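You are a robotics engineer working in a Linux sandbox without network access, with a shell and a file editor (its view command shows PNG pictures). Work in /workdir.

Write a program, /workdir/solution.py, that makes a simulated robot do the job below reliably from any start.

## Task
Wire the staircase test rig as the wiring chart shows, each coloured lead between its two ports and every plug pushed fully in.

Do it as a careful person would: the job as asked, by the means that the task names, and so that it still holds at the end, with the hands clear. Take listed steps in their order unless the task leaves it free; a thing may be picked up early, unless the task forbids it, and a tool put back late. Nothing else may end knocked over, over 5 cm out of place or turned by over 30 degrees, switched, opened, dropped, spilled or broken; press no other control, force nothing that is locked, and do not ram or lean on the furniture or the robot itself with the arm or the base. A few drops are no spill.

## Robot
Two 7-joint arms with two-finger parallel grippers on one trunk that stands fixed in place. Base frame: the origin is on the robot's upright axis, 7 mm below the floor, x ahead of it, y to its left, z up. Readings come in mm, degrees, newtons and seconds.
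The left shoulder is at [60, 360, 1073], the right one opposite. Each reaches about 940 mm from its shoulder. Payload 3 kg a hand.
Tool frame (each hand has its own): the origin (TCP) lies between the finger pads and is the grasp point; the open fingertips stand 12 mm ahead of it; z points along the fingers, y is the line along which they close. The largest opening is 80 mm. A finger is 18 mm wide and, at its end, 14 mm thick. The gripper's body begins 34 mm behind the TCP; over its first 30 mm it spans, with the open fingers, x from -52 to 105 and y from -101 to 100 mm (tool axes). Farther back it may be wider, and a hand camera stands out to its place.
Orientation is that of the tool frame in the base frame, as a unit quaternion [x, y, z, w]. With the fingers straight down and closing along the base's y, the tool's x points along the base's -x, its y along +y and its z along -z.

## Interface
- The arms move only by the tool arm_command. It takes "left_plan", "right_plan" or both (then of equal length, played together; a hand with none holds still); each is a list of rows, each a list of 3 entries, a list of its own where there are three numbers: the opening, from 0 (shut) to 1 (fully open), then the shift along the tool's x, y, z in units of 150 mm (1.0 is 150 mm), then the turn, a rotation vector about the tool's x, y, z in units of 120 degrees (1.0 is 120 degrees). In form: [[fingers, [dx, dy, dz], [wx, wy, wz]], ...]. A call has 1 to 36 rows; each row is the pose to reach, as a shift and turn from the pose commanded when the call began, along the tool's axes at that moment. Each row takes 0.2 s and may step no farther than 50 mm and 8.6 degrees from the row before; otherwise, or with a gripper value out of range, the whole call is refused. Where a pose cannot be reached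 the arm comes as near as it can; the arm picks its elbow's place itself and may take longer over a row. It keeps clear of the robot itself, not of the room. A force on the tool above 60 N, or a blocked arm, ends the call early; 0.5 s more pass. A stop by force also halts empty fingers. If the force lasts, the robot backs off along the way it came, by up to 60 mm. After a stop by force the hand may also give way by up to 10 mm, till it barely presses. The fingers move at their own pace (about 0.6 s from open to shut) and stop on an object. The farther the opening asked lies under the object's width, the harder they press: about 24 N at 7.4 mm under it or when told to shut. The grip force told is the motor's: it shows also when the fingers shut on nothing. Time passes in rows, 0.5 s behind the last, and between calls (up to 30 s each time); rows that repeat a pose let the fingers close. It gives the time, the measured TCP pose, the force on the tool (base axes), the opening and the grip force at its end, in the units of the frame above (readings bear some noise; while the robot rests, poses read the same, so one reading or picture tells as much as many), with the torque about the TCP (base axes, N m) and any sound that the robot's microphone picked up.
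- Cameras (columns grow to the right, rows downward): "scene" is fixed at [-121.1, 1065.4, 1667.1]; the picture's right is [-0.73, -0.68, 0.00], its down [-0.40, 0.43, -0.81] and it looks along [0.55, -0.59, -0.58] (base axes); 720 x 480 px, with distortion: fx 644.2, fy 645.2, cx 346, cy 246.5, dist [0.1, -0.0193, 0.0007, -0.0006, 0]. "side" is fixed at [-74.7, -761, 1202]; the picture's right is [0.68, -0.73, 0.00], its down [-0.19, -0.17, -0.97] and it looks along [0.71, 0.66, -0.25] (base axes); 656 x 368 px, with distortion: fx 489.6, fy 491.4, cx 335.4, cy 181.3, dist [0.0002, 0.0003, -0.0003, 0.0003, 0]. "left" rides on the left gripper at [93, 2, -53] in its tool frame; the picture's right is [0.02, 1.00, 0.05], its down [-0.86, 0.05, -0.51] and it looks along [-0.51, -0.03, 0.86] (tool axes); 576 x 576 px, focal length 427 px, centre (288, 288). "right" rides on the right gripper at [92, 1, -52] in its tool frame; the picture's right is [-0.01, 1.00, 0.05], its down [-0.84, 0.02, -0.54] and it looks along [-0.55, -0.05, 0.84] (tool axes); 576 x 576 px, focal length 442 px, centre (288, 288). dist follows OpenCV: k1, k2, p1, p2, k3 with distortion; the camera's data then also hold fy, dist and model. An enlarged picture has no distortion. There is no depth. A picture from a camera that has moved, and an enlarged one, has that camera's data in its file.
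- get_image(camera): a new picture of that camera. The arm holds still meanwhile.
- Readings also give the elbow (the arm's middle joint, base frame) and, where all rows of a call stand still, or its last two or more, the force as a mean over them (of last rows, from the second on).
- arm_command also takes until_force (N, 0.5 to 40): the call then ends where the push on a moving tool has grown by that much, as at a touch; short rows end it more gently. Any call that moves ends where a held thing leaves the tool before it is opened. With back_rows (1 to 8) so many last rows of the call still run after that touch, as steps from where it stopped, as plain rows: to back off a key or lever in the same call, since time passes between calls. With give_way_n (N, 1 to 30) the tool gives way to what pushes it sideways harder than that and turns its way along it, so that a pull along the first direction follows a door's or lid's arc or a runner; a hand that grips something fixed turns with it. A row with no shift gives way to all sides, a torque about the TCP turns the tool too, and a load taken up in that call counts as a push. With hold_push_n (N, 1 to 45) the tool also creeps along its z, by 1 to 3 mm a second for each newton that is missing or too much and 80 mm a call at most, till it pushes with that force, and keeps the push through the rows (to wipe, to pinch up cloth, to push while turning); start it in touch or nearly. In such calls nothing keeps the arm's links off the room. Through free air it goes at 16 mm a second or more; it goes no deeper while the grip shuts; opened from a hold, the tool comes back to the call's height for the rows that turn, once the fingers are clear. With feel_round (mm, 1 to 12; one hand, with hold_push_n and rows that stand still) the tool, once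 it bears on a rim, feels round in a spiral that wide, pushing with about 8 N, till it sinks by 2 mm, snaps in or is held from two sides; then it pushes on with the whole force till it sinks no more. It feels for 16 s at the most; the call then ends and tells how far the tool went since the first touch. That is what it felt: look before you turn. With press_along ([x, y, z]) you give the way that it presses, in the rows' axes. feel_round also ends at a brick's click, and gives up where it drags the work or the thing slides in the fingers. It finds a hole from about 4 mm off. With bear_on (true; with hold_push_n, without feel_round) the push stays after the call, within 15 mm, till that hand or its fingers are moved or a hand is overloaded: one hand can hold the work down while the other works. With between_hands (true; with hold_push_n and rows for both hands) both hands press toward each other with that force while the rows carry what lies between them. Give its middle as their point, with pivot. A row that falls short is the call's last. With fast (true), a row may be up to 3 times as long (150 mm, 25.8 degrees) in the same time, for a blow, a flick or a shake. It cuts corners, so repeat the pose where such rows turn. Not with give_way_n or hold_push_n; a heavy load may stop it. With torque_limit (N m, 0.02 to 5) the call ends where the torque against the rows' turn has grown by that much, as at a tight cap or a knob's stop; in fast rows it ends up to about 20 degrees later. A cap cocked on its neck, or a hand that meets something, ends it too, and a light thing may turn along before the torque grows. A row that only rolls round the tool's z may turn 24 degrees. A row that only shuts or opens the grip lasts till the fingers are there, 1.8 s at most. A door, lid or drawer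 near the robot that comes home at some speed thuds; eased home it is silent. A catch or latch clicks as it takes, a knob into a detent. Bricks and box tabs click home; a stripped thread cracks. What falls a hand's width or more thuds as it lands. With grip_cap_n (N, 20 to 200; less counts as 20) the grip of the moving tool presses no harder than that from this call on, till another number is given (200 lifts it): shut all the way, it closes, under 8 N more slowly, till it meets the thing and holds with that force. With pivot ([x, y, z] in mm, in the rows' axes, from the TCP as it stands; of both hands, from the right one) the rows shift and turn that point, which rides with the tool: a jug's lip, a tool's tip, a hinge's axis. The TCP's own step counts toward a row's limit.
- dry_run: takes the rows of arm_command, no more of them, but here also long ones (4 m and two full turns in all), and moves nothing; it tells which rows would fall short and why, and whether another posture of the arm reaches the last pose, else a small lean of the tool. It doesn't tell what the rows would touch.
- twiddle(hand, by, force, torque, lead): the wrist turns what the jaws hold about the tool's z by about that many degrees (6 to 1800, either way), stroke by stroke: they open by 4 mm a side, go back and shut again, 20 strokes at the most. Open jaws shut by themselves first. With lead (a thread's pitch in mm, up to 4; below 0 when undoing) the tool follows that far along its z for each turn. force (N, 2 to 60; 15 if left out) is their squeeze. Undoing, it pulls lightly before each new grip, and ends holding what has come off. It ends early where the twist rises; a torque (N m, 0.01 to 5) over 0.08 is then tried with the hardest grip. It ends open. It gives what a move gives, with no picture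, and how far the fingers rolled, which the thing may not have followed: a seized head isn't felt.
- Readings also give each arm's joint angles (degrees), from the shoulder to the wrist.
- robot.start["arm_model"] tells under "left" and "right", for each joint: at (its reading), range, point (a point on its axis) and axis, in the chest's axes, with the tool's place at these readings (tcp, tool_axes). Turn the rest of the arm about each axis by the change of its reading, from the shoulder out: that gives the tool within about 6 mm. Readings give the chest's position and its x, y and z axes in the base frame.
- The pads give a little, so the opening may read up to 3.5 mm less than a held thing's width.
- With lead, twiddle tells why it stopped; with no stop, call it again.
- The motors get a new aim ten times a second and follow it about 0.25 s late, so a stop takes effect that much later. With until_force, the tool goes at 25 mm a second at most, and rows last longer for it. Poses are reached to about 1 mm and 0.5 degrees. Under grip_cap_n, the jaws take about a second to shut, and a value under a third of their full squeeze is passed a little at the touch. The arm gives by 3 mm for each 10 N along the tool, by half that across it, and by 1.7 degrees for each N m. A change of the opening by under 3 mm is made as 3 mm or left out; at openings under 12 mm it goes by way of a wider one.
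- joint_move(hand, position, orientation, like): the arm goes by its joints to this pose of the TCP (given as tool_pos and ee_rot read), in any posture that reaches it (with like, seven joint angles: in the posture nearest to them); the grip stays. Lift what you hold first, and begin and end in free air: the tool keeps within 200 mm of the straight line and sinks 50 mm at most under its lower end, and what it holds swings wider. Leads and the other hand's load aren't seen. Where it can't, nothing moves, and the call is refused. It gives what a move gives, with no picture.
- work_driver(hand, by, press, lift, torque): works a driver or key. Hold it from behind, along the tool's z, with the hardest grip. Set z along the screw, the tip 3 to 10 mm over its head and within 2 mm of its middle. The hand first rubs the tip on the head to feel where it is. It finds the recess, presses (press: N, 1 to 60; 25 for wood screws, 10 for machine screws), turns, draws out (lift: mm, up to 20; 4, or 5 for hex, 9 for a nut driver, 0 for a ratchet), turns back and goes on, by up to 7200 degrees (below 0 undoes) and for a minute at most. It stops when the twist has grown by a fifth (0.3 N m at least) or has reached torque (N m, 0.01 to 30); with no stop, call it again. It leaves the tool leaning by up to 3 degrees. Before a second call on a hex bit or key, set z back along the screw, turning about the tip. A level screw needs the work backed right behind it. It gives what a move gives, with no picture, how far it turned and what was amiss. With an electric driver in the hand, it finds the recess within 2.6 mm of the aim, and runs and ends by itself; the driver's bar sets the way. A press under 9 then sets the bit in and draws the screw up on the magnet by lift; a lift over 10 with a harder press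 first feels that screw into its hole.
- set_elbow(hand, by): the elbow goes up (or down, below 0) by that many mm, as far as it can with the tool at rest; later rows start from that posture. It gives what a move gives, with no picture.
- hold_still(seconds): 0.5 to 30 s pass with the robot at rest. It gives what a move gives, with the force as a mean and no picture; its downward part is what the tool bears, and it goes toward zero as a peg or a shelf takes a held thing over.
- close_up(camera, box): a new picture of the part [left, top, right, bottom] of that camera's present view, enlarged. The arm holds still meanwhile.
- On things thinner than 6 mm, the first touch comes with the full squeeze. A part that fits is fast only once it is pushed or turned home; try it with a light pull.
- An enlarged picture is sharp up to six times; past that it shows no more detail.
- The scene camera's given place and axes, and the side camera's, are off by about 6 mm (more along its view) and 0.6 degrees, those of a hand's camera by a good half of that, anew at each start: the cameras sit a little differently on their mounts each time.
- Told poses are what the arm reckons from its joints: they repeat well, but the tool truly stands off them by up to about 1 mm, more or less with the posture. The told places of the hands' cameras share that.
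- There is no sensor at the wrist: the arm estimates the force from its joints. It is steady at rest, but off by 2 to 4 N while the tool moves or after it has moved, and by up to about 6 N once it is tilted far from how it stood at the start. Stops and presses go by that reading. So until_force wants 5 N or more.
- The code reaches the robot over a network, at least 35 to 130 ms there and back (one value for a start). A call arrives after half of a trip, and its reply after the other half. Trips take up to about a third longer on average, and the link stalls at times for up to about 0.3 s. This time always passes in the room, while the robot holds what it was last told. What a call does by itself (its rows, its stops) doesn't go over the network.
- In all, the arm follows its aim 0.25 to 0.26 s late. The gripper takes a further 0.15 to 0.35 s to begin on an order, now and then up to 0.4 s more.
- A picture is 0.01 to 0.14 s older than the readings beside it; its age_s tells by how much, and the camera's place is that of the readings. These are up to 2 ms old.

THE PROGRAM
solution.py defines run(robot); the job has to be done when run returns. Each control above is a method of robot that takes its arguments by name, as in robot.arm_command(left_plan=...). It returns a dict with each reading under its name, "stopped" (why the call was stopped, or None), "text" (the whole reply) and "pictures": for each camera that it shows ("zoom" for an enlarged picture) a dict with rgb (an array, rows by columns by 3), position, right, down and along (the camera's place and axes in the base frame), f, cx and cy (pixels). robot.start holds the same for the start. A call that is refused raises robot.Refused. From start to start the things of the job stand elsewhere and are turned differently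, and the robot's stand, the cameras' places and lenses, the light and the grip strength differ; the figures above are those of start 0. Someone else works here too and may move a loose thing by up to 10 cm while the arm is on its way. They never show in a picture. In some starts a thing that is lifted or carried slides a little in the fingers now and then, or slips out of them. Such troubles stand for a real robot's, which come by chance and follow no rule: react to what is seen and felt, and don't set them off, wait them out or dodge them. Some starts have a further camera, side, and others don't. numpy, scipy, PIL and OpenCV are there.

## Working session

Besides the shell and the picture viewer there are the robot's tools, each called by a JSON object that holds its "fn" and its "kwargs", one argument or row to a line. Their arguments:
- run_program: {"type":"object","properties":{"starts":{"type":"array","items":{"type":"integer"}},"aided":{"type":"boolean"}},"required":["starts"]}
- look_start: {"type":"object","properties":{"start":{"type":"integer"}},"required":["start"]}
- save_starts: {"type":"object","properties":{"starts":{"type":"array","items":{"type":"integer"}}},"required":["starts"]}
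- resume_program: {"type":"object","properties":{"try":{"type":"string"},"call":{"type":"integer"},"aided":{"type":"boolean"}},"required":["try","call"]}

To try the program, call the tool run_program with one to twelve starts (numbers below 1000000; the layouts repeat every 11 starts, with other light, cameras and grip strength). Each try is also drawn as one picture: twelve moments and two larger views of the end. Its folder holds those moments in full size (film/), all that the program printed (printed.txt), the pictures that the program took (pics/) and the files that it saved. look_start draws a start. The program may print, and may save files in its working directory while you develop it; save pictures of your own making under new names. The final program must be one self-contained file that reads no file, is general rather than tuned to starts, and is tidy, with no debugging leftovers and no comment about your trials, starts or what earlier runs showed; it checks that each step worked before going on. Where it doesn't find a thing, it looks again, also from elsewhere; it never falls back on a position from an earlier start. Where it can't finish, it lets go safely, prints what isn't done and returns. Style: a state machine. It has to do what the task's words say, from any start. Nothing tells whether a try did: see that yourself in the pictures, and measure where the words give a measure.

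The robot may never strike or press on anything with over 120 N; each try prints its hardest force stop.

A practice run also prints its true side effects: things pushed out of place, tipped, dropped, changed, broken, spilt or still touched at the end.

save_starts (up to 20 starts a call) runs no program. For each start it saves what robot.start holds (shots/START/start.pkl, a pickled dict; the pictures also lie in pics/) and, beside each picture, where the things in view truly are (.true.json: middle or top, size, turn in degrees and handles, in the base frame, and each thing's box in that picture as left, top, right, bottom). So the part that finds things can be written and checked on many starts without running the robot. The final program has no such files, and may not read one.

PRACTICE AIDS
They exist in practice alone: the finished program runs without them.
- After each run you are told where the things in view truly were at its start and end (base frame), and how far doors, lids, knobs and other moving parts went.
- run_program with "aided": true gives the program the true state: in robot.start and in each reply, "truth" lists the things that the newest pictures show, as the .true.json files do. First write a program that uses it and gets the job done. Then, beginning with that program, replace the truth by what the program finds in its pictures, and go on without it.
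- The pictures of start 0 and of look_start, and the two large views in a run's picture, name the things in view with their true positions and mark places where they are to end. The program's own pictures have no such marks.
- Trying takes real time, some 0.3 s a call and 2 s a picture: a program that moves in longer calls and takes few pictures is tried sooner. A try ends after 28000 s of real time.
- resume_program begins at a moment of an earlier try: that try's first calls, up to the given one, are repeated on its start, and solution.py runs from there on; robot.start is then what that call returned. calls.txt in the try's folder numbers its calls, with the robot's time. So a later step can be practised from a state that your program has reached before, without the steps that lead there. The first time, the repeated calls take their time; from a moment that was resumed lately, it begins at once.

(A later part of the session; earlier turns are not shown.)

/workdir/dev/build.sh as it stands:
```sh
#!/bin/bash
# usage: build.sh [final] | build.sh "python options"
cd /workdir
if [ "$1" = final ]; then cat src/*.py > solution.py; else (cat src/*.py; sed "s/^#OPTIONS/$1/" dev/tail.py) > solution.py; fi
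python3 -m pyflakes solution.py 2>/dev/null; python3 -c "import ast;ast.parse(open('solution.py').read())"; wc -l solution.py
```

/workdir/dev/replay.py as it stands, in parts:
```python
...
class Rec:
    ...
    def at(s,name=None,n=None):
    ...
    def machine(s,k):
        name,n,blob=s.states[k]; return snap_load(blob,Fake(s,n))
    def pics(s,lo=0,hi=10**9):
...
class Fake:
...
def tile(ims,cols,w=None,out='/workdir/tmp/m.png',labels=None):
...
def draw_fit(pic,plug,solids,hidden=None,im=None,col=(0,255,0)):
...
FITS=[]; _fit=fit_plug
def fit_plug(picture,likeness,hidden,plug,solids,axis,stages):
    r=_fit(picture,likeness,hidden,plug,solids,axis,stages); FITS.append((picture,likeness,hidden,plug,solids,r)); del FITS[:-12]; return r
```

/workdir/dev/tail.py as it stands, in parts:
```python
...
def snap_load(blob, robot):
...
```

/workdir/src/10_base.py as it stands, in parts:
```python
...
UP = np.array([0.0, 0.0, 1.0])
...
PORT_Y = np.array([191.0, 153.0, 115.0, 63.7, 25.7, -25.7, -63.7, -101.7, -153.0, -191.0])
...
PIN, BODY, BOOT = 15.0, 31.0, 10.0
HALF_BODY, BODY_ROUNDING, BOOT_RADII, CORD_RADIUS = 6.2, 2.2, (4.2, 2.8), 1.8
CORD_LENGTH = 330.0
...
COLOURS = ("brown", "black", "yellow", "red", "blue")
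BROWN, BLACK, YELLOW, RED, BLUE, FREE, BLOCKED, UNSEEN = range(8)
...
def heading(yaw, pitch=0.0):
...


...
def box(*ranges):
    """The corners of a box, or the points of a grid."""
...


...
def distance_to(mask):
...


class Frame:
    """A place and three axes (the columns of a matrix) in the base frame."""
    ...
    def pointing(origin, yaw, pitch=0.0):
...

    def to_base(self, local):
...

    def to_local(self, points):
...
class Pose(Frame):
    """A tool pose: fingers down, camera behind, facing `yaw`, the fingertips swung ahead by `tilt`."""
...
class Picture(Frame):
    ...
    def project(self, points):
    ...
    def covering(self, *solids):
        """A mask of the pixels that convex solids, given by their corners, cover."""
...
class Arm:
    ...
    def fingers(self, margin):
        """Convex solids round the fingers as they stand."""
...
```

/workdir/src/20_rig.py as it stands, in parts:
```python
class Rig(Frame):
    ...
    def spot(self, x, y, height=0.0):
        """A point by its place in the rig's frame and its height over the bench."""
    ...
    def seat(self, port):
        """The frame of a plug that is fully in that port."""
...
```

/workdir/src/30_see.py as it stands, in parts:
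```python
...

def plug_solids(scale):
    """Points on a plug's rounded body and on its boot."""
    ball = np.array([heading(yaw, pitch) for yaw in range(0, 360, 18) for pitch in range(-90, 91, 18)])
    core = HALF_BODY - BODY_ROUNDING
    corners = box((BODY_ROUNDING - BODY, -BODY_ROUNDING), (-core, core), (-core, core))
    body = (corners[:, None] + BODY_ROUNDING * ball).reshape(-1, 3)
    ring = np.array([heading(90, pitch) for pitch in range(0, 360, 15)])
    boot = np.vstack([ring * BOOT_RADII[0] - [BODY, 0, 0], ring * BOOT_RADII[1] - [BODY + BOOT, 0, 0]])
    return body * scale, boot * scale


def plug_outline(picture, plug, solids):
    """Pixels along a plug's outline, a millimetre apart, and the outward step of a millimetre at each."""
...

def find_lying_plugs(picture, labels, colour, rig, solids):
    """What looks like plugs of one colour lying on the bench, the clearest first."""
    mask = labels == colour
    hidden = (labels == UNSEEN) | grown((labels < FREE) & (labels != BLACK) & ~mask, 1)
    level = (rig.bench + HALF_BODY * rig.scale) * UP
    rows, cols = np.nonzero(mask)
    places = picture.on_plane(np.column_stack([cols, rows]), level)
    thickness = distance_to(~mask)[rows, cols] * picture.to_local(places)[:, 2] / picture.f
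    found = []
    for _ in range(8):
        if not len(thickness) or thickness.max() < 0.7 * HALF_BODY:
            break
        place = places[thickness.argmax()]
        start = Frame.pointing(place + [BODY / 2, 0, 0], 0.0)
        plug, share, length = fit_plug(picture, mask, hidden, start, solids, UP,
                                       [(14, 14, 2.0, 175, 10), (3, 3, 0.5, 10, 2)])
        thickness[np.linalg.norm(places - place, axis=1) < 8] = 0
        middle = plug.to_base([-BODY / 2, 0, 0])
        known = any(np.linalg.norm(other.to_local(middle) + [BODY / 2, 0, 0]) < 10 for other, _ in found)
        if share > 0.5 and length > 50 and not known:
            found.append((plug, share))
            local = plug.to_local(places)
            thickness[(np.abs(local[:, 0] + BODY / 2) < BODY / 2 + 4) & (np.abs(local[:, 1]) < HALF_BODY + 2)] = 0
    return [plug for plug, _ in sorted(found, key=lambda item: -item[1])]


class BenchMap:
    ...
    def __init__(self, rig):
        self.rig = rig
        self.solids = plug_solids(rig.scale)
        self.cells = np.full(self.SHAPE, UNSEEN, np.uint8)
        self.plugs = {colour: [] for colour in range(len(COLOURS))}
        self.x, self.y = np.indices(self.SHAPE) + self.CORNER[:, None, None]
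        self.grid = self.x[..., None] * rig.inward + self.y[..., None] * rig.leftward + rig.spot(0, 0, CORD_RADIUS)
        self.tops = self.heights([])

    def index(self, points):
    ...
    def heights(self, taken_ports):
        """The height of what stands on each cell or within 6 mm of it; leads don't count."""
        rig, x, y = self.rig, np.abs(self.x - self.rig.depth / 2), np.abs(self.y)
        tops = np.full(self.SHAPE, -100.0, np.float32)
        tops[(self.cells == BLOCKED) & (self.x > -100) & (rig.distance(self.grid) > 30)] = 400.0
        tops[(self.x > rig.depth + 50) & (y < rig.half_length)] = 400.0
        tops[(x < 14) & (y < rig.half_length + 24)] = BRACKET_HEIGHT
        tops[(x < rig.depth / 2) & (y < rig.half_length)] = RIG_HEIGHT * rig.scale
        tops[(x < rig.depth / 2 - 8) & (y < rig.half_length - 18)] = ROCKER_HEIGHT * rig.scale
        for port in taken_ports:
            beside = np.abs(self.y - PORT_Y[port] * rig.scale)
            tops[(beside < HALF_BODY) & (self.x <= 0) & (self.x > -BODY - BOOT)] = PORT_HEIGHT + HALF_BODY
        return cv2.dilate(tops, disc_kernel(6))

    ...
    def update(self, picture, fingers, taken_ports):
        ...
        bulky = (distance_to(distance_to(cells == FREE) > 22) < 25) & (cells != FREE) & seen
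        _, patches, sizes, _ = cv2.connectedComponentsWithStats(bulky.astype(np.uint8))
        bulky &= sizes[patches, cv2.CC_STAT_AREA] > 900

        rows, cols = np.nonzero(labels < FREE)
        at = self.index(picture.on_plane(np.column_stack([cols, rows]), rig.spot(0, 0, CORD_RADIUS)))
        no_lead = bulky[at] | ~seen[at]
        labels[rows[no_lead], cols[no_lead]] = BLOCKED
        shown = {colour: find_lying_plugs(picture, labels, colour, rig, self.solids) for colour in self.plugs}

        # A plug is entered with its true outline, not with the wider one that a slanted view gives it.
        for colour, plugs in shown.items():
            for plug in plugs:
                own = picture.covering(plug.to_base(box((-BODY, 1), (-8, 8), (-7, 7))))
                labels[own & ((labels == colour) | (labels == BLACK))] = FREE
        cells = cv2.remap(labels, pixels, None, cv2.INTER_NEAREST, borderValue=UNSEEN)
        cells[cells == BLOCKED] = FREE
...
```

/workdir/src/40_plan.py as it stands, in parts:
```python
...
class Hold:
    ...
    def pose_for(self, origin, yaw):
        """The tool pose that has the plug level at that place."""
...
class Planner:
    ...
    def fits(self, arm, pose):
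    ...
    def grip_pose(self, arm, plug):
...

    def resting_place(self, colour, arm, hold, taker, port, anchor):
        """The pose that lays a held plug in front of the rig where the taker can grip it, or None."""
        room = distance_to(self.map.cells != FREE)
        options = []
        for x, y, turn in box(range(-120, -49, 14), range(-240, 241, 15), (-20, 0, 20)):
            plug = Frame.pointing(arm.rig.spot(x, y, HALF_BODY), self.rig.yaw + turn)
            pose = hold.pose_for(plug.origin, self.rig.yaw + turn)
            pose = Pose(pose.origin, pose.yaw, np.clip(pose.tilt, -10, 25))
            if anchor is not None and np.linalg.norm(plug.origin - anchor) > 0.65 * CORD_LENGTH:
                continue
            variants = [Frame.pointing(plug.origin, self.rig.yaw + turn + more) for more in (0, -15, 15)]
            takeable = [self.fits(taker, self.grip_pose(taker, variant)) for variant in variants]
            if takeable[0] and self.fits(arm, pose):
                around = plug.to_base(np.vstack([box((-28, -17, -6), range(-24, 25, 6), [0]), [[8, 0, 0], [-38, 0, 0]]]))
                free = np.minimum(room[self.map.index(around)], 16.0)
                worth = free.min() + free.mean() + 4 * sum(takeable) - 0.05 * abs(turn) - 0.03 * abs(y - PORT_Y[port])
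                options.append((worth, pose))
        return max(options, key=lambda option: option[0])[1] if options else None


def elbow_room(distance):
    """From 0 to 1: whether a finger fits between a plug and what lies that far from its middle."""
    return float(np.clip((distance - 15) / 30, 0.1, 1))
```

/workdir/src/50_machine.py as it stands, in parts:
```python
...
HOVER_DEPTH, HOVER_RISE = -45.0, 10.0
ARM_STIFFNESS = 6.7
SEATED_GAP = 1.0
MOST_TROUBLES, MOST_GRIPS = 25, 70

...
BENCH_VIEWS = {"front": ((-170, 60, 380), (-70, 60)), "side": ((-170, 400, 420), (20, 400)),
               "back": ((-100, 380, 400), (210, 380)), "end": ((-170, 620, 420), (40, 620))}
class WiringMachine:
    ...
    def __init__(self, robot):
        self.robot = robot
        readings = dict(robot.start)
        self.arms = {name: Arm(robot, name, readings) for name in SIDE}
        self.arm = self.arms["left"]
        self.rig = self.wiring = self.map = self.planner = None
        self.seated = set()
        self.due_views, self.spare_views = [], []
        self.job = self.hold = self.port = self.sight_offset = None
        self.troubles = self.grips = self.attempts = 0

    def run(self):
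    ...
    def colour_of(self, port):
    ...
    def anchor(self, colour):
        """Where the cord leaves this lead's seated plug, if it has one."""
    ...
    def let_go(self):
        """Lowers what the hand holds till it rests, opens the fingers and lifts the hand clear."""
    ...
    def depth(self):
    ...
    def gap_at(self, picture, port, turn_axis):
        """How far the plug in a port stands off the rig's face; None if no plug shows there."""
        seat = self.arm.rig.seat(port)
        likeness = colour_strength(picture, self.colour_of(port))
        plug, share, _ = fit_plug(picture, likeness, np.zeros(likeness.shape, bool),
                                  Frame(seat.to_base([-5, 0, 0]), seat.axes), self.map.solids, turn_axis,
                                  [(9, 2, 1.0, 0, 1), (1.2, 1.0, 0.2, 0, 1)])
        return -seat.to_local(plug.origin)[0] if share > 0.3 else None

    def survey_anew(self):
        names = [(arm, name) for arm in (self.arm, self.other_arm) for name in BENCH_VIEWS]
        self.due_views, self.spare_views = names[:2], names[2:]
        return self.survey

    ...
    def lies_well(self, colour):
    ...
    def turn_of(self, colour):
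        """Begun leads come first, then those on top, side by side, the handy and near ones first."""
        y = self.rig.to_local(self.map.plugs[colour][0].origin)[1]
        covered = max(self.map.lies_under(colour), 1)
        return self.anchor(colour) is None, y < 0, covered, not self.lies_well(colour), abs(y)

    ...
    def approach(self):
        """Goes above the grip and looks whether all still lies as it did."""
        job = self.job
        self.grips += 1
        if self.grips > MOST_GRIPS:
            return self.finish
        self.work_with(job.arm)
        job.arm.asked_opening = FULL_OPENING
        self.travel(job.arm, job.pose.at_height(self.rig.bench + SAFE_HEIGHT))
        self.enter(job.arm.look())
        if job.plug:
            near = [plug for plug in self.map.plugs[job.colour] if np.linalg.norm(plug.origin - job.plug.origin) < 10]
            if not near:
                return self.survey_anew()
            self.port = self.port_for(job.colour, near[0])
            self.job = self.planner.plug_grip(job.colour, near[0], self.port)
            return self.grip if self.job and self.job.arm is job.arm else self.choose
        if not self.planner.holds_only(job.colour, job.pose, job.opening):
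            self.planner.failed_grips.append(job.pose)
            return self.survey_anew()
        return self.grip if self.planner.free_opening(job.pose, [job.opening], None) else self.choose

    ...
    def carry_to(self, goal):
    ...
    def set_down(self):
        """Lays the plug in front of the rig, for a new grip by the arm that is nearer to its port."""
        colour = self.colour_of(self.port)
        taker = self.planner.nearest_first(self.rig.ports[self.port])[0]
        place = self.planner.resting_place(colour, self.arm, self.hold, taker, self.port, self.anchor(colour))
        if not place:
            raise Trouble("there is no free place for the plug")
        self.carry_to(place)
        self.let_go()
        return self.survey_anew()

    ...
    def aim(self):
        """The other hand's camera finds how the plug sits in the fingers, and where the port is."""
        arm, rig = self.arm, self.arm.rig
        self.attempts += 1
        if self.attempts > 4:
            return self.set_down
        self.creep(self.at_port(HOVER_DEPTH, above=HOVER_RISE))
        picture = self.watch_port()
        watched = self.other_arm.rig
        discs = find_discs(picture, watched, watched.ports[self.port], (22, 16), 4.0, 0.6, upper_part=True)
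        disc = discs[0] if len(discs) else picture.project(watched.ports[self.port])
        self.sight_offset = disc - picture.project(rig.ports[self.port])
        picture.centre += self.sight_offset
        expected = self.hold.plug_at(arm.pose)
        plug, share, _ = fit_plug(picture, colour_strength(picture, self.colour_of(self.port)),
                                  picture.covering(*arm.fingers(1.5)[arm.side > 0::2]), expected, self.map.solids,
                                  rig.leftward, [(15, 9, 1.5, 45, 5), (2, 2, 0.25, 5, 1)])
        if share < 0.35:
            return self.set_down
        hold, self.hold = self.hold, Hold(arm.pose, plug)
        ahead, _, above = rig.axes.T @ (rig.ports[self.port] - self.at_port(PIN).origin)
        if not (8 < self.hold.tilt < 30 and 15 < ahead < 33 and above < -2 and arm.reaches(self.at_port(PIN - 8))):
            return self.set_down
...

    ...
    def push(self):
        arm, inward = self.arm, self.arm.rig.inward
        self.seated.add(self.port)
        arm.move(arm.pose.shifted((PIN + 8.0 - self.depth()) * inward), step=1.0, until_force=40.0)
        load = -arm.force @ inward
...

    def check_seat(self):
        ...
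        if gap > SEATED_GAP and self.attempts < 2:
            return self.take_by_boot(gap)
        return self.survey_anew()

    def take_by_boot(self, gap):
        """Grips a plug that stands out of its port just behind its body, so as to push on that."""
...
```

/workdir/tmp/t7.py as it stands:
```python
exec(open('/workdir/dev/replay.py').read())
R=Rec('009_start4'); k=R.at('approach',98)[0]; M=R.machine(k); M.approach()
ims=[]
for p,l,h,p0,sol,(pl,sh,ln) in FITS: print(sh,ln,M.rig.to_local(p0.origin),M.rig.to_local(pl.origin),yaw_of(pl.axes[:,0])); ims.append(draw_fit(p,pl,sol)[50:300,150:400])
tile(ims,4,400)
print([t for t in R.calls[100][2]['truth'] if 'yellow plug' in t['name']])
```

View /workdir/tmp/m.png

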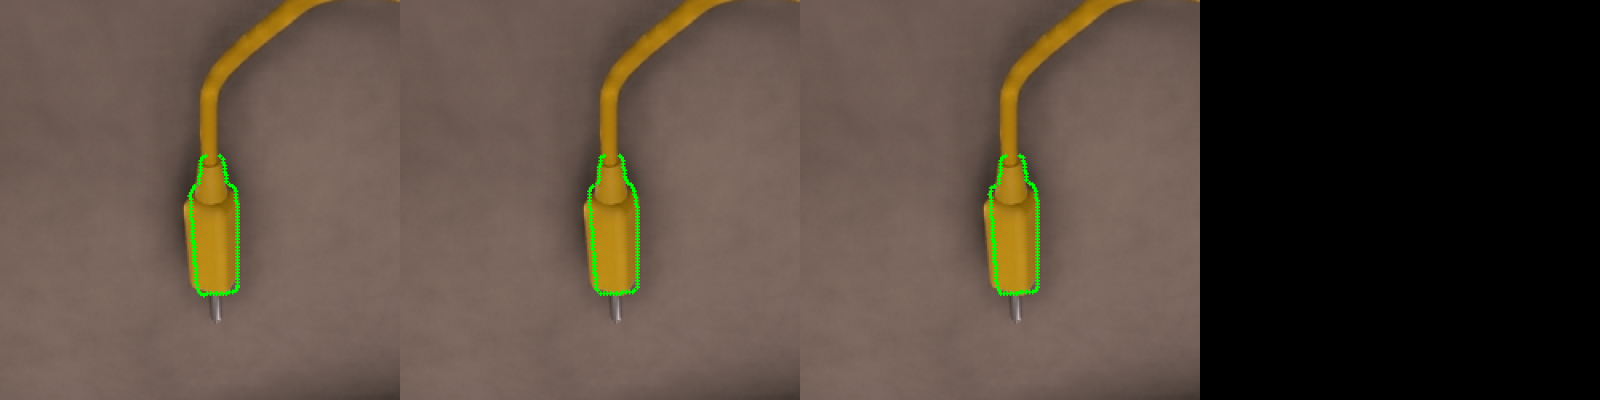

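```bash
cd /workdir && python3 - <<'E'
s=open('src/30_see.py').read()
s=s.replace('''def plug_solids(scale):
    """Points on a plug's rounded body and on its boot."""''','''def plug_solids(scale, roll):
    """Points on a plug's rounded body, rolled about its axis, and on its boot."""''')
s=s.replace("    return body * scale, boot * scale\n",'''    return Rotation.from_euler("x", roll, degrees=True).apply(body) * scale, boot * scale
''')
a=s.index('def fit_plug'); b=s.index('def find_lying_plugs')
s=s[:a]+'''def fit_plug(picture, likeness, hidden, plug, scale, turn_axis, stages, trust=0.0):
    """Shifts and turns a plug in the plane across `turn_axis` till `likeness` falls most across its outline.

    Each stage gives the reach of the shifts along and across the plug and their step, then the reach
    and the step of the turns, then the rolls to try. `trust` is the price of each millimetre or degree.
    Also gives the share of the visible outline that is borne out, and that outline's length.
    """
    def values(image, pixels):
        return cv2.remap(image, pixels.astype(np.float32), None, cv2.INTER_LINEAR)

    def span(reach, step):
        return np.arange(-reach, reach + step / 2, step)

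    visible = (~hidden).astype(np.float32)
    share = length = 0.0
    for along, across, step, turn_reach, turn_step, rolls in stages:
        middle = plug.to_base([-BODY / 2, 0, 0])
        per_mm = picture.f / picture.to_local(middle)[2]
        band = max(1.0, step)
        soft = cv2.GaussianBlur(likeness.astype(np.float32), (0, 0), 0.6 * band * per_mm)
        directions = [plug.axes[:, 0], np.cross(turn_axis, plug.axes[:, 0])]
        shifts = box(span(along, step), span(across, step)) @ directions
        moves = (picture.project(middle + shifts) - picture.project(middle))[:, None]
        options = []
        for solids, angle in itertools.product([plug_solids(scale, roll) for roll in rolls], span(turn_reach, turn_step)):
            axes = Rotation.from_rotvec(angle * turn_axis, degrees=True).as_matrix() @ plug.axes
            turned = Frame(middle + axes[:, 0] * BODY / 2, axes)
            pixels, normals = plug_outline(picture, turned, solids)
            seen = values(visible, pixels + moves)
            inside, outside = (values(soft, pixels + moves + way * normals) for way in (-band, band))
            support, flaws = (seen * (inside - outside)).sum(axis=1), (seen * (1 - inside) ** 2).sum(axis=1)
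            score = (support - flaws) / (seen.sum(axis=1) + 10.0) - trust * (np.linalg.norm(shifts, axis=1) + abs(angle))
            k = score.argmax()
            options.append((score[k], support[k], seen[k].sum(), Frame(turned.origin + shifts[k], axes)))
        _, support, length, plug = max(options, key=lambda option: option[0])
        share = support / max(length, 1.0)
    return plug, share, length


# Which way each lead's colour differs from the bench's, in log red/green, green/blue and brightness.
LEAD_TINTS = np.array([[0.8, 0.6, 0], [-0.1, -0.2, -0.97], [0.1, 1.0, 0], [1.0, -0.05, 0], [-0.65, -0.76, 0]])


def likeness_to(picture, colour, plug):
    """From 0 to 1: how much each pixel looks like the plug of that colour that is about there."""
    r, g, b = np.moveaxis(np.log(cv2.GaussianBlur(picture.rgb.astype(np.float32), (0, 0), 0.7) + 6.0), -1, 0)
    looks = np.dstack([r - g, g - b, np.max([r, g, b], axis=0) * (colour == BLACK)])
    looks -= np.median(looks[picture.covering(plug.to_base(box((-90, 0), (-40, 40), (-40, 10))))], axis=0)
    along = looks @ LEAD_TINTS[colour]
    strength = along - 0.8 * np.linalg.norm(looks - along[..., None] * LEAD_TINTS[colour], axis=2)
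    level = np.percentile(strength[picture.covering(plug.to_base(box((-45, 5), (-7, 7), (-7, 7))))], 88)
    return np.clip((strength / max(level, 0.25) - 0.2) / 0.5, 0, 1)


'''+s[b:]
s=s.replace("def find_lying_plugs(picture, labels, colour, rig, solids):","def find_lying_plugs(picture, labels, colour, rig):")
s=s.replace("start, solids, UP,","start, rig.scale, UP,").replace("[(14, 14, 2.0, 175, 10), (3, 3, 0.5, 10, 2)]","[(14, 14, 2.0, 175, 10, [0]), (3, 3, 0.5, 10, 2, [0, 45])]")
s=s.replace("labels, colour, rig, self.solids)","labels, colour, rig)").replace("        self.solids = plug_solids(rig.scale)\n","")
s=s.replace("tops[(self.x > rig.depth + 50) & (y < rig.half_length)] = 400.0","tops[(self.x > rig.depth + 50) & (y < rig.half_length + 75)] = 400.0")
open('src/30_see.py','w').write(s)

s=open('src/50_machine.py').read()
a=s.index("        seat = self.arm.rig.seat(port)\n"); b=s.index("    def survey_anew")
s=s[:a]+'''        seat = self.arm.rig.seat(port)
        disc = picture.covering(seat.to_base(box((-1, 2), (-9, 9), (-9, 9))))
        plug, share, _ = fit_plug(picture, likeness_to(picture, self.colour_of(port), seat), disc,
                                  Frame(seat.to_base([-6, 0, 0]), seat.axes), self.rig.scale, turn_axis,
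                                  [(8, 2, 1.0, 0, 1, [0]), (1.2, 1.0, 0.2, 0, 1, [0, -15, 30])])
        return -seat.to_local(plug.origin)[0] if share > 0.3 else None

'''+s[b:]
a=s.index("        plug, share, _ = fit_plug(picture, colour_strength"); b=s.index("        if share < 0.35")
s=s[:a]+'''        near_finger = picture.covering(*arm.fingers(1.0)[arm.side > 0::2])
        plug, share, _ = fit_plug(picture, likeness_to(picture, self.colour_of(self.port), expected), near_finger,
                                  expected, rig.scale, rig.leftward,
                                  [(15, 9, 1.0, 45, 3, [0]), (1.5, 1.5, 0.25, 4, 1, [0])], trust=0.002)
'''+s[b:]
s=s.replace('''    def survey_anew(self):
        names = [(arm, name) for arm in (self.arm, self.other_arm) for name in BENCH_VIEWS]
        self.due_views, self.spare_views = names[:2], names[2:]
''','''    def survey_anew(self, due=("front", "side")):
        self.due_views = [(self.arm, name) for name in due]
        self.spare_views = [view for view in itertools.product((self.arm, self.other_arm), BENCH_VIEWS)
                            if view not in self.due_views]
''')
s=s.replace('''        self.carry_to(place)
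        self.let_go()
        return self.survey_anew()''','''        self.carry_to(place)
        self.let_go()
        return self.survey_anew(("side", "front") if self.anchor(colour) is None else ("front",))''')
s=s.replace("ARM_STIFFNESS = 6.7","ARM_STIFFNESS = 4.0").replace("(PIN + 8.0 - self.depth())","(PIN + 11.0 - self.depth())")
s=s.replace('''        return self.anchor(colour) is None, y < 0, covered, not self.lies_well(colour), abs(y)''','''        begun = self.anchor(colour) is not None or abs(y) < self.rig.half_length
        return self.tries[colour] // 4, not begun, y < 0, covered, not self.lies_well(colour), abs(y)''')
s=s.replace("        y = self.rig.to_local(self.map.plugs[colour][0].origin)[1]\n","        y = min((self.rig.to_local(plug.origin)[1] for plug in self.map.plugs[colour]), key=abs)\n")
s=s.replace("        self.troubles = self.grips = self.attempts = 0\n","        self.troubles = self.attempts = 0\n        self.tries = [0] * len(COLOURS)\n")
s=s.replace('''        self.grips += 1
        if self.grips > MOST_GRIPS:''','''        self.tries[job.colour] += 1
        if self.tries[job.colour] > MOST_TRIES:''').replace("MOST_TROUBLES, MOST_GRIPS = 25, 70","MOST_TROUBLES, MOST_TRIES = 25, 20")
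s=s.replace('''            if not near:
                return self.survey_anew()
''','''            if not near:
                self.planner.failed_grips.append(job.pose)
                return self.survey_anew()
''')
s=s.replace('''            return self.take_by_boot(gap)
        return self.survey_anew()''','''            return self.take_by_boot(gap)
        self.tries[self.colour_of(self.port)] = 0
        return self.survey_anew()''')
open('src/50_machine.py','w').write(s)

s=open('src/40_plan.py').read()
a=s.index("    def resting_place"); b=s.index("def elbow_room")
s=s[:a]+'''    def resting_place(self, arm, hold, taker, port, anchor):
        """The pose that lays a held plug in front of the rig where the taker can grip it, or None.

        Once let go, the plug may swing into line with its cord, so the place has to allow for that.
        """
        room = distance_to(self.map.cells != FREE)
        options = []
        for x, y in box(range(-140, -69, 10), range(-240, 241, 12)):
            middle = arm.rig.spot(x, y, HALF_BODY)
            if anchor is not None and np.linalg.norm(middle - anchor) > 0.68 * CORD_LENGTH:
                continue
            yaws = self.rig.yaw - arm.side * np.array([20, 45, 65, 90])
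            plugs = [Frame.pointing(middle + heading(yaw) * BODY / 2, yaw) for yaw in yaws]
            takeable = [self.fits(taker, self.grip_pose(taker, plug)) for plug in plugs]
            for k in (0, 1):
                pose = Pose(hold.pose_for(plugs[k].origin, yaws[k]).origin, yaws[k], np.clip(hold.tilt, -10, 25))
                if takeable[k] and self.fits(arm, pose):
                    around = np.vstack([box((-28, -17, -6), range(-24, 25, 6), [0]), [[8, 0, 0], [-38, 0, 0]]])
                    free = np.minimum(room[self.map.index(plugs[k].to_base(around))], 16.0)
                    worth = free.min() + free.mean() + 4 * sum(takeable) + 3 * k - 0.02 * abs(y - PORT_Y[port])
                    options.append((worth, pose))
        return max(options, key=lambda option: option[0])[1] if options else None


'''+s[b:]
open('src/40_plan.py','w').write(s)
s=open('src/50_machine.py').read().replace("resting_place(colour, self.arm","resting_place(self.arm"); open('src/50_machine.py','w').write(s)

s=open('dev/replay.py').read()
a=s.index('def fit_plug')
s=s[:a]+'''def fit_plug(picture,likeness,hidden,plug,scale,*a,**k):
    r=_fit(picture,likeness,hidden,plug,scale,*a,**k); FITS.append((picture,likeness,hidden,plug,plug_solids(scale,0),r)); del FITS[:-12]; return r
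'''
s=s.replace("return snap_load(blob,Fake(s,n))","M=snap_load(blob,Fake(s,n)); M.__dict__.setdefault('tries',[0]*5); return M")
open('dev/replay.py','w').write(s)
E
cat > tmp/t4.py <<'E'
exec(open('/workdir/dev/replay.py').read())
ims=[];lab=[]
for run in sys.argv[1:]:
    run,*ns=run.split(':'); R=Rec(run)
    for k in sorted(R.at('aim')+R.at('check_seat')):
        if ns and str(R.states[k][1]) not in ns: continue
        M=R.machine(k); name=R.states[k][0]
        try: getattr(M,name)()
        except (Done,Trouble): pass
        p,l,h,p0,sol,(pl,sh,ln)=FITS[-1]; c=np.clip(p.project(p0.to_base([-15,0,0])).astype(int),140,436)
        im=np.vstack([draw_fit(p,pl,sol,h)[c[1]-60:c[1]+60,c[0]-140:c[0]+140],cv2.cvtColor((l*255).astype(np.uint8),8)[c[1]-50:c[1]+50,c[0]-140:c[0]+140]])
        ims.append(im); lab.append(f'{run[4:]} {R.states[k][1]} {sh:.2f} {ln:.0f} t{M.hold.tilt:.0f}')
tile(ims,6,None,labels=lab)
E
python3 tmp/t4.py 009_start{0,1,2,4} | tr '\n' ' '; python3 tmp/t7.py | head -3;  python3 tmp/t4.py 009_start{0,1,2,4} >/dev/null
```

```text
   gap 0 -1.8    gap 5 -1.6    gap 2 -1.6    gap 3 -1.8    gap 0 -1.6    gap 5 -1.6    gap 1 -2.0    gap 1 -1.6 0.7659087 100.0 [-97.68  55.79 -22.96] [-98.2   50.17 -22.96] -21.0
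[{'name': 'yellow plug', 'centre': [608.0, -86.0, 745.0], 'size': [12.0, 12.0, 56.0], 'yaw': -111.0, 'tilt': 90, 'foot_top_z': [737.0, 753.0]}, {'name': 'yellow plug', 'centre': [716.0, 4.0, 765.0], 'size': [12.0, 12.0, 56.0], 'yaw': -95.0, 'tilt': 90, 'foot_top_z': [759.0, 772.0]}]
```

View /workdir/tmp/m.png

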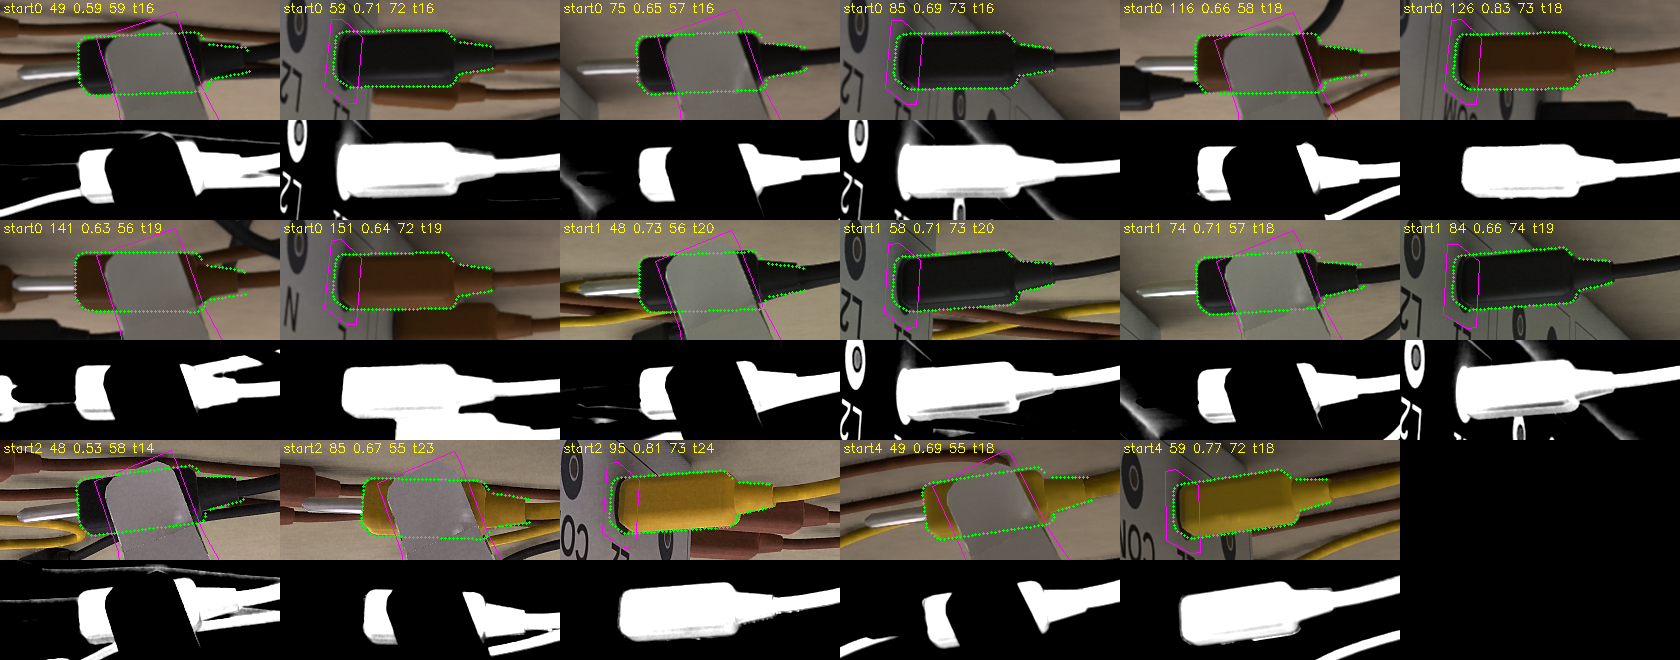

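```bash
cd /workdir && cat > tmp/t8.py <<'E'
exec(open('/workdir/dev/replay.py').read())
S=[]
for run,ns in (('009_start0',(126,151)),('009_start2',(95,)),('009_start4',(59,))):
    R=Rec(run)
    for n in ns:
        M=R.machine(R.at('check_seat',n)[0]); M.check_seat(); S.append((FITS[-1],M.rig))
def f(v):
    global BODY,HALF_BODY,BODY_ROUNDING,BOOT_RADII
    BODY,HALF_BODY,BODY_ROUNDING,*BOOT_RADII=v
    return np.mean([_fit(p,l,h&False,pl,rig.scale,rig.leftward,[(2,.6,.15,0,1,[0])])[1] for (p,l,h,p0,sol,(pl,sh,ln)),rig in S])
v=np.array([29.3,6.2,2.2,4.2,2.8])
for it in range(2):
  for i in range(5):
    r=[(f(v+d*np.eye(5)[i]),d) for d in (-.6,-.3,-.15,0,.15,.3,.6)]; v[i]+=max(r)[1]
  print(v,max(r))
E
python3 tmp/t8.py | tail -2
```

```text
[29.15  5.9   2.5   4.2   2.8 ] (np.float32(0.80552036), 0)
[29.45  5.9   2.8   4.2   2.5 ] (np.float32(0.80946517), -0.3)
```

```bash
cd /workdir && sed -i 's/^PIN, BODY, BOOT = .*/PIN, BODY, BOOT = 15.0, 29.4, 10.5/; s/^HALF_BODY, BODY_ROUNDING, BOOT_RADII, CORD_RADIUS = .*/HALF_BODY, BODY_ROUNDING, BOOT_RADII, CORD_RADIUS = 6.0, 2.4, (4.2, 2.6), 1.8/' src/10_base.py && python3 tmp/t4.py 009_start{0,1,2,4} | tr '\n' ' '; dev/build.sh "DEV_CLOCK=1500; DEV_TROUBLES=5"
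```

```text
   gap 0 0.2    gap 5 0.2    gap 2 0.4    gap 3 -0.0    gap 0 0.4    gap 5 0.4    gap 1 -0.0    gap 1 0.2 1413 solution.py
```

{"fn": "run_program", "kwargs": {
  "starts": [11,13,14,16,17,19],
  "aided": true
}}

```text
start 11: the program ran to its end; ended at 753 s after 381 calls; force stops 0; side effects: none; picture: runs/010_start11/film.png
truly, at the start (base frame, mm): brown test lead middle [561.0, 393.0, 750.0]; brown plug middle [673.0, 399.0, 754.0], turned -98.0 degrees; brown plug middle [667.0, 356.0, 754.0], turned -98.0 degrees; black test lead middle [612.0, 614.0, 750.0]; black plug middle [721.0, 587.0, 754.0], turned -115.0 degrees; black plug middle [702.0, 547.0, 754.0], turned -115.0 degrees; yellow test lead middle [769.0, 366.0, 750.0]; yellow plug middle [866.0, 413.0, 754.0], turned -68.0 degrees; yellow plug middle [883.0, 372.0, 754.0], turned -68.0 degrees; red test lead middle [716.0, -240.0, 750.0]; red plug middle [816.0, -191.0, 754.0], turned -76.0 degrees; red plug middle [827.0, -234.0, 754.0], turned -76.0 degrees; blue test lead middle [745.0, -308.0, 750.0]; blue plug middle [856.0, -296.0, 754.0], turned -95.0 degrees; blue plug middle [853.0, -340.0, 754.0], turned -95.0 degrees; left test rig rocker middle [738.0, 248.0, 826.0], turned to -6.0 degrees (shut -6.0, open 6.0)
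truly, at the end (base frame, mm): brown test lead middle [592.0, 148.0, 765.0]; brown plug middle [699.0, 146.0, 776.0], turned -77.0 degrees; brown plug middle [688.0, 197.0, 776.0], turned -77.0 degrees; black test lead middle [622.0, 150.0, 765.0]; black plug middle [720.0, 58.0, 776.0], turned -77.0 degrees; black plug middle [670.0, 272.0, 776.0], turned -77.0 degrees; yellow test lead middle [769.0, 366.0, 750.0]; yellow plug middle [866.0, 413.0, 754.0], turned -68.0 degrees; yellow plug middle [883.0, 372.0, 754.0], turned -68.0 degrees; red test lead middle [642.0, -65.0, 763.0]; red plug middle [749.0, -68.0, 776.0], turned -77.0 degrees; red plug middle [737.0, -17.0, 776.0], turned -77.0 degrees; blue test lead middle [658.0, -16.0, 769.0]; blue plug middle [757.0, -106.0, 776.0], turned -78.0 degrees; blue plug middle [708.0, 108.0, 776.0], turned -77.0 degrees; left test rig rocker middle [738.0, 248.0, 826.0], turned to -6.0 degrees (shut -6.0, open 6.0)
truly, parts that move: left test rig rocker turns from -6 (shut) to 6 (open) degrees: -6 at the start, -6 to -6 on the way, -6 at the end; right test rig rocker turns from -6 (shut) to 6 (open) degrees: -6 at the start, -6 to -6 on the way, -6 at the end

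start 13: the program ran to its end; ended at 181 s after 93 calls; force stops 0; side effects: none; picture: runs/010_start13/film.png
truly, at the start (base frame, mm): brown test lead middle [666.0, 187.0, 742.0]; brown plug middle [764.0, 132.0, 746.0], turned -130.0 degrees; brown plug middle [735.0, 99.0, 746.0], turned -130.0 degrees; black test lead middle [707.0, 366.0, 742.0]; black plug middle [815.0, 337.0, 746.0], turned -116.0 degrees; black plug middle [795.0, 298.0, 746.0], turned -116.0 degrees; yellow test lead middle [803.0, 214.0, 742.0]; yellow plug middle [911.0, 185.0, 746.0], turned -117.0 degrees; yellow plug middle [891.0, 145.0, 746.0], turned -117.0 degrees; red test lead middle [777.0, -513.0, 748.0]; red plug middle [875.0, -464.0, 746.0], turned -75.0 degrees; red plug middle [887.0, -507.0, 746.0], turned -75.0 degrees; blue test lead middle [701.0, -462.0, 742.0]; blue plug middle [797.0, -519.0, 746.0], turned -132.0 degrees; blue plug middle [768.0, -552.0, 746.0], turned -132.0 degrees; left test rig rocker middle [778.0, -12.0, 819.0], turned to -6.0 degrees (shut -6.0, open 6.0)
truly, at the end (base frame, mm): brown test lead middle [666.0, 187.0, 742.0]; brown plug middle [764.0, 132.0, 746.0], turned -130.0 degrees; brown plug middle [735.0, 99.0, 746.0], turned -130.0 degrees; black test lead middle [679.0, 165.0, 749.0]; black plug middle [788.0, 304.0, 746.0], turned -45.0 degrees; black plug middle [720.0, 33.0, 768.0], turned -95.0 degrees; yellow test lead middle [803.0, 214.0, 742.0]; yellow plug middle [911.0, 185.0, 746.0], turned -117.0 degrees; yellow plug middle [891.0, 145.0, 746.0], turned -117.0 degrees; red test lead middle [777.0, -513.0, 748.0]; red plug middle [875.0, -464.0, 746.0], turned -75.0 degrees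; red plug middle [887.0, -507.0, 746.0], turned -75.0 degrees; blue test lead middle [701.0, -462.0, 742.0]; blue plug middle [797.0, -519.0, 746.0], turned -132.0 degrees; blue plug middle [768.0, -552.0, 746.0], turned -132.0 degrees; left test rig rocker middle [778.0, -12.0, 819.0], turned to -6.0 degrees (shut -6.0, open 6.0)
truly, parts that move: left test rig rocker turns from -6 (shut) to 6 (open) degrees: -6 at the start, -6 to -6 on the way, -6 at the end; right test rig rocker turns from -6 (shut) to 6 (open) degrees: -6 at the start, -6 to -6 on the way, -6 at the end

start 14: the program ran to its end; ended at 1232 s after 628 calls; force stops 0; side effects: none; picture: runs/010_start14/film.png
truly, at the start (base frame, mm): brown test lead middle [706.0, 162.0, 742.0]; brown plug middle [791.0, 233.0, 746.0], turned -61.0 degrees; brown plug middle [812.0, 195.0, 746.0], turned -62.0 degrees; black test lead middle [627.0, 449.0, 742.0]; black plug middle [731.0, 408.0, 746.0], turned -123.0 degrees; black plug middle [707.0, 372.0, 746.0], turned -123.0 degrees; yellow test lead middle [793.0, 256.0, 742.0]; yellow plug middle [882.0, 292.0, 746.0], turned -57.0 degrees; yellow plug middle [906.0, 255.0, 746.0], turned -57.0 degrees; red test lead middle [660.0, -390.0, 742.0]; red plug middle [759.0, -340.0, 746.0], turned -75.0 degrees; red plug middle [770.0, -383.0, 746.0], turned -75.0 degrees; blue test lead middle [782.0, -401.0, 742.0]; blue plug middle [893.0, -391.0, 746.0], turned -124.0 degrees; blue plug middle [869.0, -428.0, 746.0], turned -124.0 degrees; right test rig rocker middle [763.0, -142.0, 817.0], turned to -6.0 degrees (shut -6.0, open 6.0)
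truly, at the end (base frame, mm): brown test lead middle [601.0, 11.0, 756.0]; brown plug middle [705.0, -15.0, 768.0], turned -90.0 degrees; brown plug middle [705.0, 36.0, 768.0], turned -90.0 degrees; black test lead middle [630.0, 6.0, 756.0]; black plug middle [705.0, -104.0, 768.0], turned -90.0 degrees; black plug middle [705.0, 111.0, 768.0], turned -89.0 degrees; yellow test lead middle [647.0, -31.0, 767.0]; yellow plug middle [705.0, 74.0, 768.0], turned -90.0 degrees; yellow plug middle [705.0, -141.0, 768.0], turned -91.0 degrees; red test lead middle [593.0, -312.0, 758.0]; red plug middle [704.0, -230.0, 768.0], turned -90.0 degrees; red plug middle [575.0, -343.0, 747.0], turned 43.0 degrees; blue test lead middle [632.0, -156.0, 760.0]; blue plug middle [704.0, -268.0, 768.0], turned -91.0 degrees; blue plug middle [705.0, -52.0, 768.0], turned -91.0 degrees
truly, parts that move: right test rig rocker turns from -6 (shut) to 6 (open) degrees: -6 at the start, -6 to -6 on the way, -6 at the end; left test rig rocker turns from -6 (shut) to 6 (open) degrees: -6 at the start, -6 to -6 on the way, -6 at the end

start 16: the program ran to its end; ended at 126 s after 62 calls; force stops 0; side effects: none; picture: runs/010_start16/film.png
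truly, at the start (base frame, mm): brown test lead middle [742.0, 97.0, 738.0]; brown plug middle [854.0, 102.0, 742.0], turned -99.0 degrees; brown plug middle [848.0, 59.0, 742.0], turned -99.0 degrees; black test lead middle [740.0, 213.0, 738.0]; black plug middle [849.0, 259.0, 742.0], turned -74.0 degrees; black plug middle [837.0, 239.0, 742.0], turned -61.0 degrees; yellow test lead middle [798.0, 156.0, 738.0]; yellow plug middle [908.0, 167.0, 742.0], turned -92.0 degrees; yellow plug middle [905.0, 124.0, 742.0], turned -100.0 degrees; red test lead middle [780.0, -454.0, 739.0]; red plug middle [890.0, -451.0, 742.0], turned -130.0 degrees; red plug middle [862.0, -485.0, 742.0], turned -130.0 degrees; blue test lead middle [548.0, -678.0, 738.0]; blue plug middle [644.0, -621.0, 742.0], turned -71.0 degrees; blue plug middle [658.0, -662.0, 742.0], turned -71.0 degrees; left test rig rocker middle [760.0, -64.0, 815.0], turned to -6.0 degrees (shut -6.0, open 6.0)
truly, at the end (base frame, mm): brown test lead middle [606.0, 174.0, 739.0]; brown plug middle [717.0, 136.0, 742.0], turned -116.0 degrees; brown plug middle [686.0, 102.0, 742.0], turned -118.0 degrees; black test lead middle [740.0, 213.0, 738.0]; black plug middle [849.0, 259.0, 742.0], turned -74.0 degrees; black plug middle [837.0, 239.0, 742.0], turned -61.0 degrees; yellow test lead middle [798.0, 156.0, 738.0]; yellow plug middle [908.0, 167.0, 742.0], turned -92.0 degrees; yellow plug middle [905.0, 124.0, 742.0], turned -100.0 degrees; red test lead middle [780.0, -454.0, 739.0]; red plug middle [890.0, -451.0, 742.0], turned -130.0 degrees; red plug middle [862.0, -485.0, 742.0], turned -130.0 degrees; blue test lead middle [548.0, -678.0, 738.0]; blue plug middle [644.0, -621.0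, 742.0], turned -71.0 degrees; blue plug middle [658.0, -662.0, 742.0], turned -71.0 degrees; left test rig rocker middle [760.0, -64.0, 815.0], turned to -6.0 degrees (shut -6.0, open 6.0)
truly, parts that move: left test rig rocker turns from -6 (shut) to 6 (open) degrees: -6 at the start, -6 to -6 on the way, -6 at the end; right test rig rocker turns from -6 (shut) to 6 (open) degrees: -6 at the start, -6 to -6 on the way, -6 at the end

start 17: the program ran to its end; ended at 1380 s after 673 calls; force stops 0; side effects: sr blue a is still touched; picture: runs/010_start17/film.png
truly, at the start (base frame, mm): brown test lead middle [647.0, 179.0, 734.0]; brown plug middle [729.0, 254.0, 737.0], turned -59.0 degrees; brown plug middle [752.0, 217.0, 737.0], turned -59.0 degrees; black test lead middle [624.0, 445.0, 734.0]; black plug middle [734.0, 456.0, 737.0], turned -96.0 degrees; black plug middle [729.0, 412.0, 737.0], turned -96.0 degrees; yellow test lead middle [762.0, 284.0, 734.0]; yellow plug middle [856.0, 320.0, 737.0], turned -64.0 degrees; yellow plug middle [875.0, 280.0, 737.0], turned -64.0 degrees; red test lead middle [663.0, -282.0, 734.0]; red plug middle [762.0, -331.0, 737.0], turned -128.0 degrees; red plug middle [735.0, -366.0, 737.0], turned -128.0 degrees; blue test lead middle [779.0, -437.0, 734.0]; blue plug middle [887.0, -460.0, 737.0], turned -113.0 degrees; blue plug middle [870.0, -501.0, 737.0], turned -113.0 degrees; right test rig rocker middle [774.0, -133.0, 807.0], turned to -6.0 degrees (shut -6.0, open 6.0)
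truly, at the end (base frame, mm): brown test lead middle [613.0, 21.0, 746.0]; brown plug middle [716.0, -8.0, 759.0], turned -90.0 degrees; brown plug middle [716.0, 42.0, 759.0], turned -90.0 degrees; black test lead middle [643.0, 9.0, 749.0]; black plug middle [716.0, -95.0, 759.0], turned -91.0 degrees; black plug middle [716.0, 116.0, 759.0], turned -89.0 degrees; yellow test lead middle [636.0, -25.0, 751.0]; yellow plug middle [716.0, -132.0, 759.0], turned -91.0 degrees; yellow plug middle [716.0, 79.0, 759.0], turned -89.0 degrees; red test lead middle [619.0, -171.0, 745.0]; red plug middle [716.0, -220.0, 759.0], turned -90.0 degrees; red plug middle [716.0, -170.0, 759.0], turned -90.0 degrees; blue test lead middle [586.0, 37.0, 747.0]; blue plug middle [592.0, 167.0, 739.0], turned 129.0 degrees; blue plug middle [716.0, -45.0, 759.0], turned 90.0 degrees; left test rig rocker middle [774.0, 79.0, 807.0], turned to -6.0 degrees (shut -6.0, open 6.0)
truly, parts that move: right test rig rocker turns from -6 (shut) to 6 (open) degrees: -6 at the start, -6 to -6 on the way, -6 at the end; left test rig rocker turns from -6 (shut) to 6 (open) degrees: -6 at the start, -6 to -6 on the way, -6 at the end

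start 19: the program ran to its end; ended at 1332 s after 648 calls; force stops 3, the hardest at 88 N; side effects: none; picture: runs/010_start19/film.png
truly, at the start (base frame, mm): brown test lead middle [797.0, 155.0, 736.0]; brown plug middle [904.0, 176.0, 739.0], turned -85.0 degrees; brown plug middle [907.0, 132.0, 739.0], turned -85.0 degrees; black test lead middle [817.0, 218.0, 736.0]; black plug middle [918.0, 262.0, 739.0], turned -78.0 degrees; black plug middle [928.0, 219.0, 739.0], turned -78.0 degrees; yellow test lead middle [703.0, 285.0, 736.0]; yellow plug middle [808.0, 319.0, 739.0], turned -83.0 degrees; yellow plug middle [813.0, 276.0, 739.0], turned -83.0 degrees; red test lead middle [778.0, -448.0, 736.0]; red plug middle [855.0, -369.0, 739.0], turned -57.0 degrees; red plug middle [881.0, -406.0, 739.0], turned -55.0 degrees; blue test lead middle [704.0, -495.0, 747.0]; blue plug middle [806.0, -530.0, 739.0], turned 120.0 degrees; blue plug middle [780.0, -574.0, 739.0], turned -53.0 degrees; right test rig rocker middle [758.0, -167.0, 809.0], turned to -6.0 degrees (shut -6.0, open 6.0)
truly, at the end (base frame, mm): brown test lead middle [588.0, 77.0, 754.0]; brown plug middle [707.0, 9.0, 760.0], turned -92.0 degrees; brown plug middle [625.0, 197.0, 742.0], turned 49.0 degrees; black test lead middle [671.0, -12.0, 760.0]; black plug middle [702.0, -128.0, 761.0], turned -93.0 degrees; black plug middle [711.0, 82.0, 761.0], turned -92.0 degrees; yellow test lead middle [766.0, -6.0, 798.0]; yellow plug middle [904.0, -47.0, 740.0], turned 122.0 degrees; yellow plug middle [709.0, 46.0, 761.0], turned -93.0 degrees; red test lead middle [596.0, -234.0, 747.0]; red plug middle [696.0, -251.0, 761.0], turned -93.0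 degrees; red plug middle [698.0, -202.0, 761.0], turned -92.0 degrees; blue test lead middle [631.0, -179.0, 751.0]; blue plug middle [695.0, -288.0, 761.0], turned -76.0 degrees; blue plug middle [704.0, -78.0, 761.0], turned -92.0 degrees
truly, parts that move: right test rig rocker turns from -6 (shut) to 6 (open) degrees: -6 at the start, -6 to -6 on the way, -6 at the end; left test rig rocker turns from -6 (shut) to 6 (open) degrees: -6 at the start, -6 to -6 on the way, -6 at the end
```

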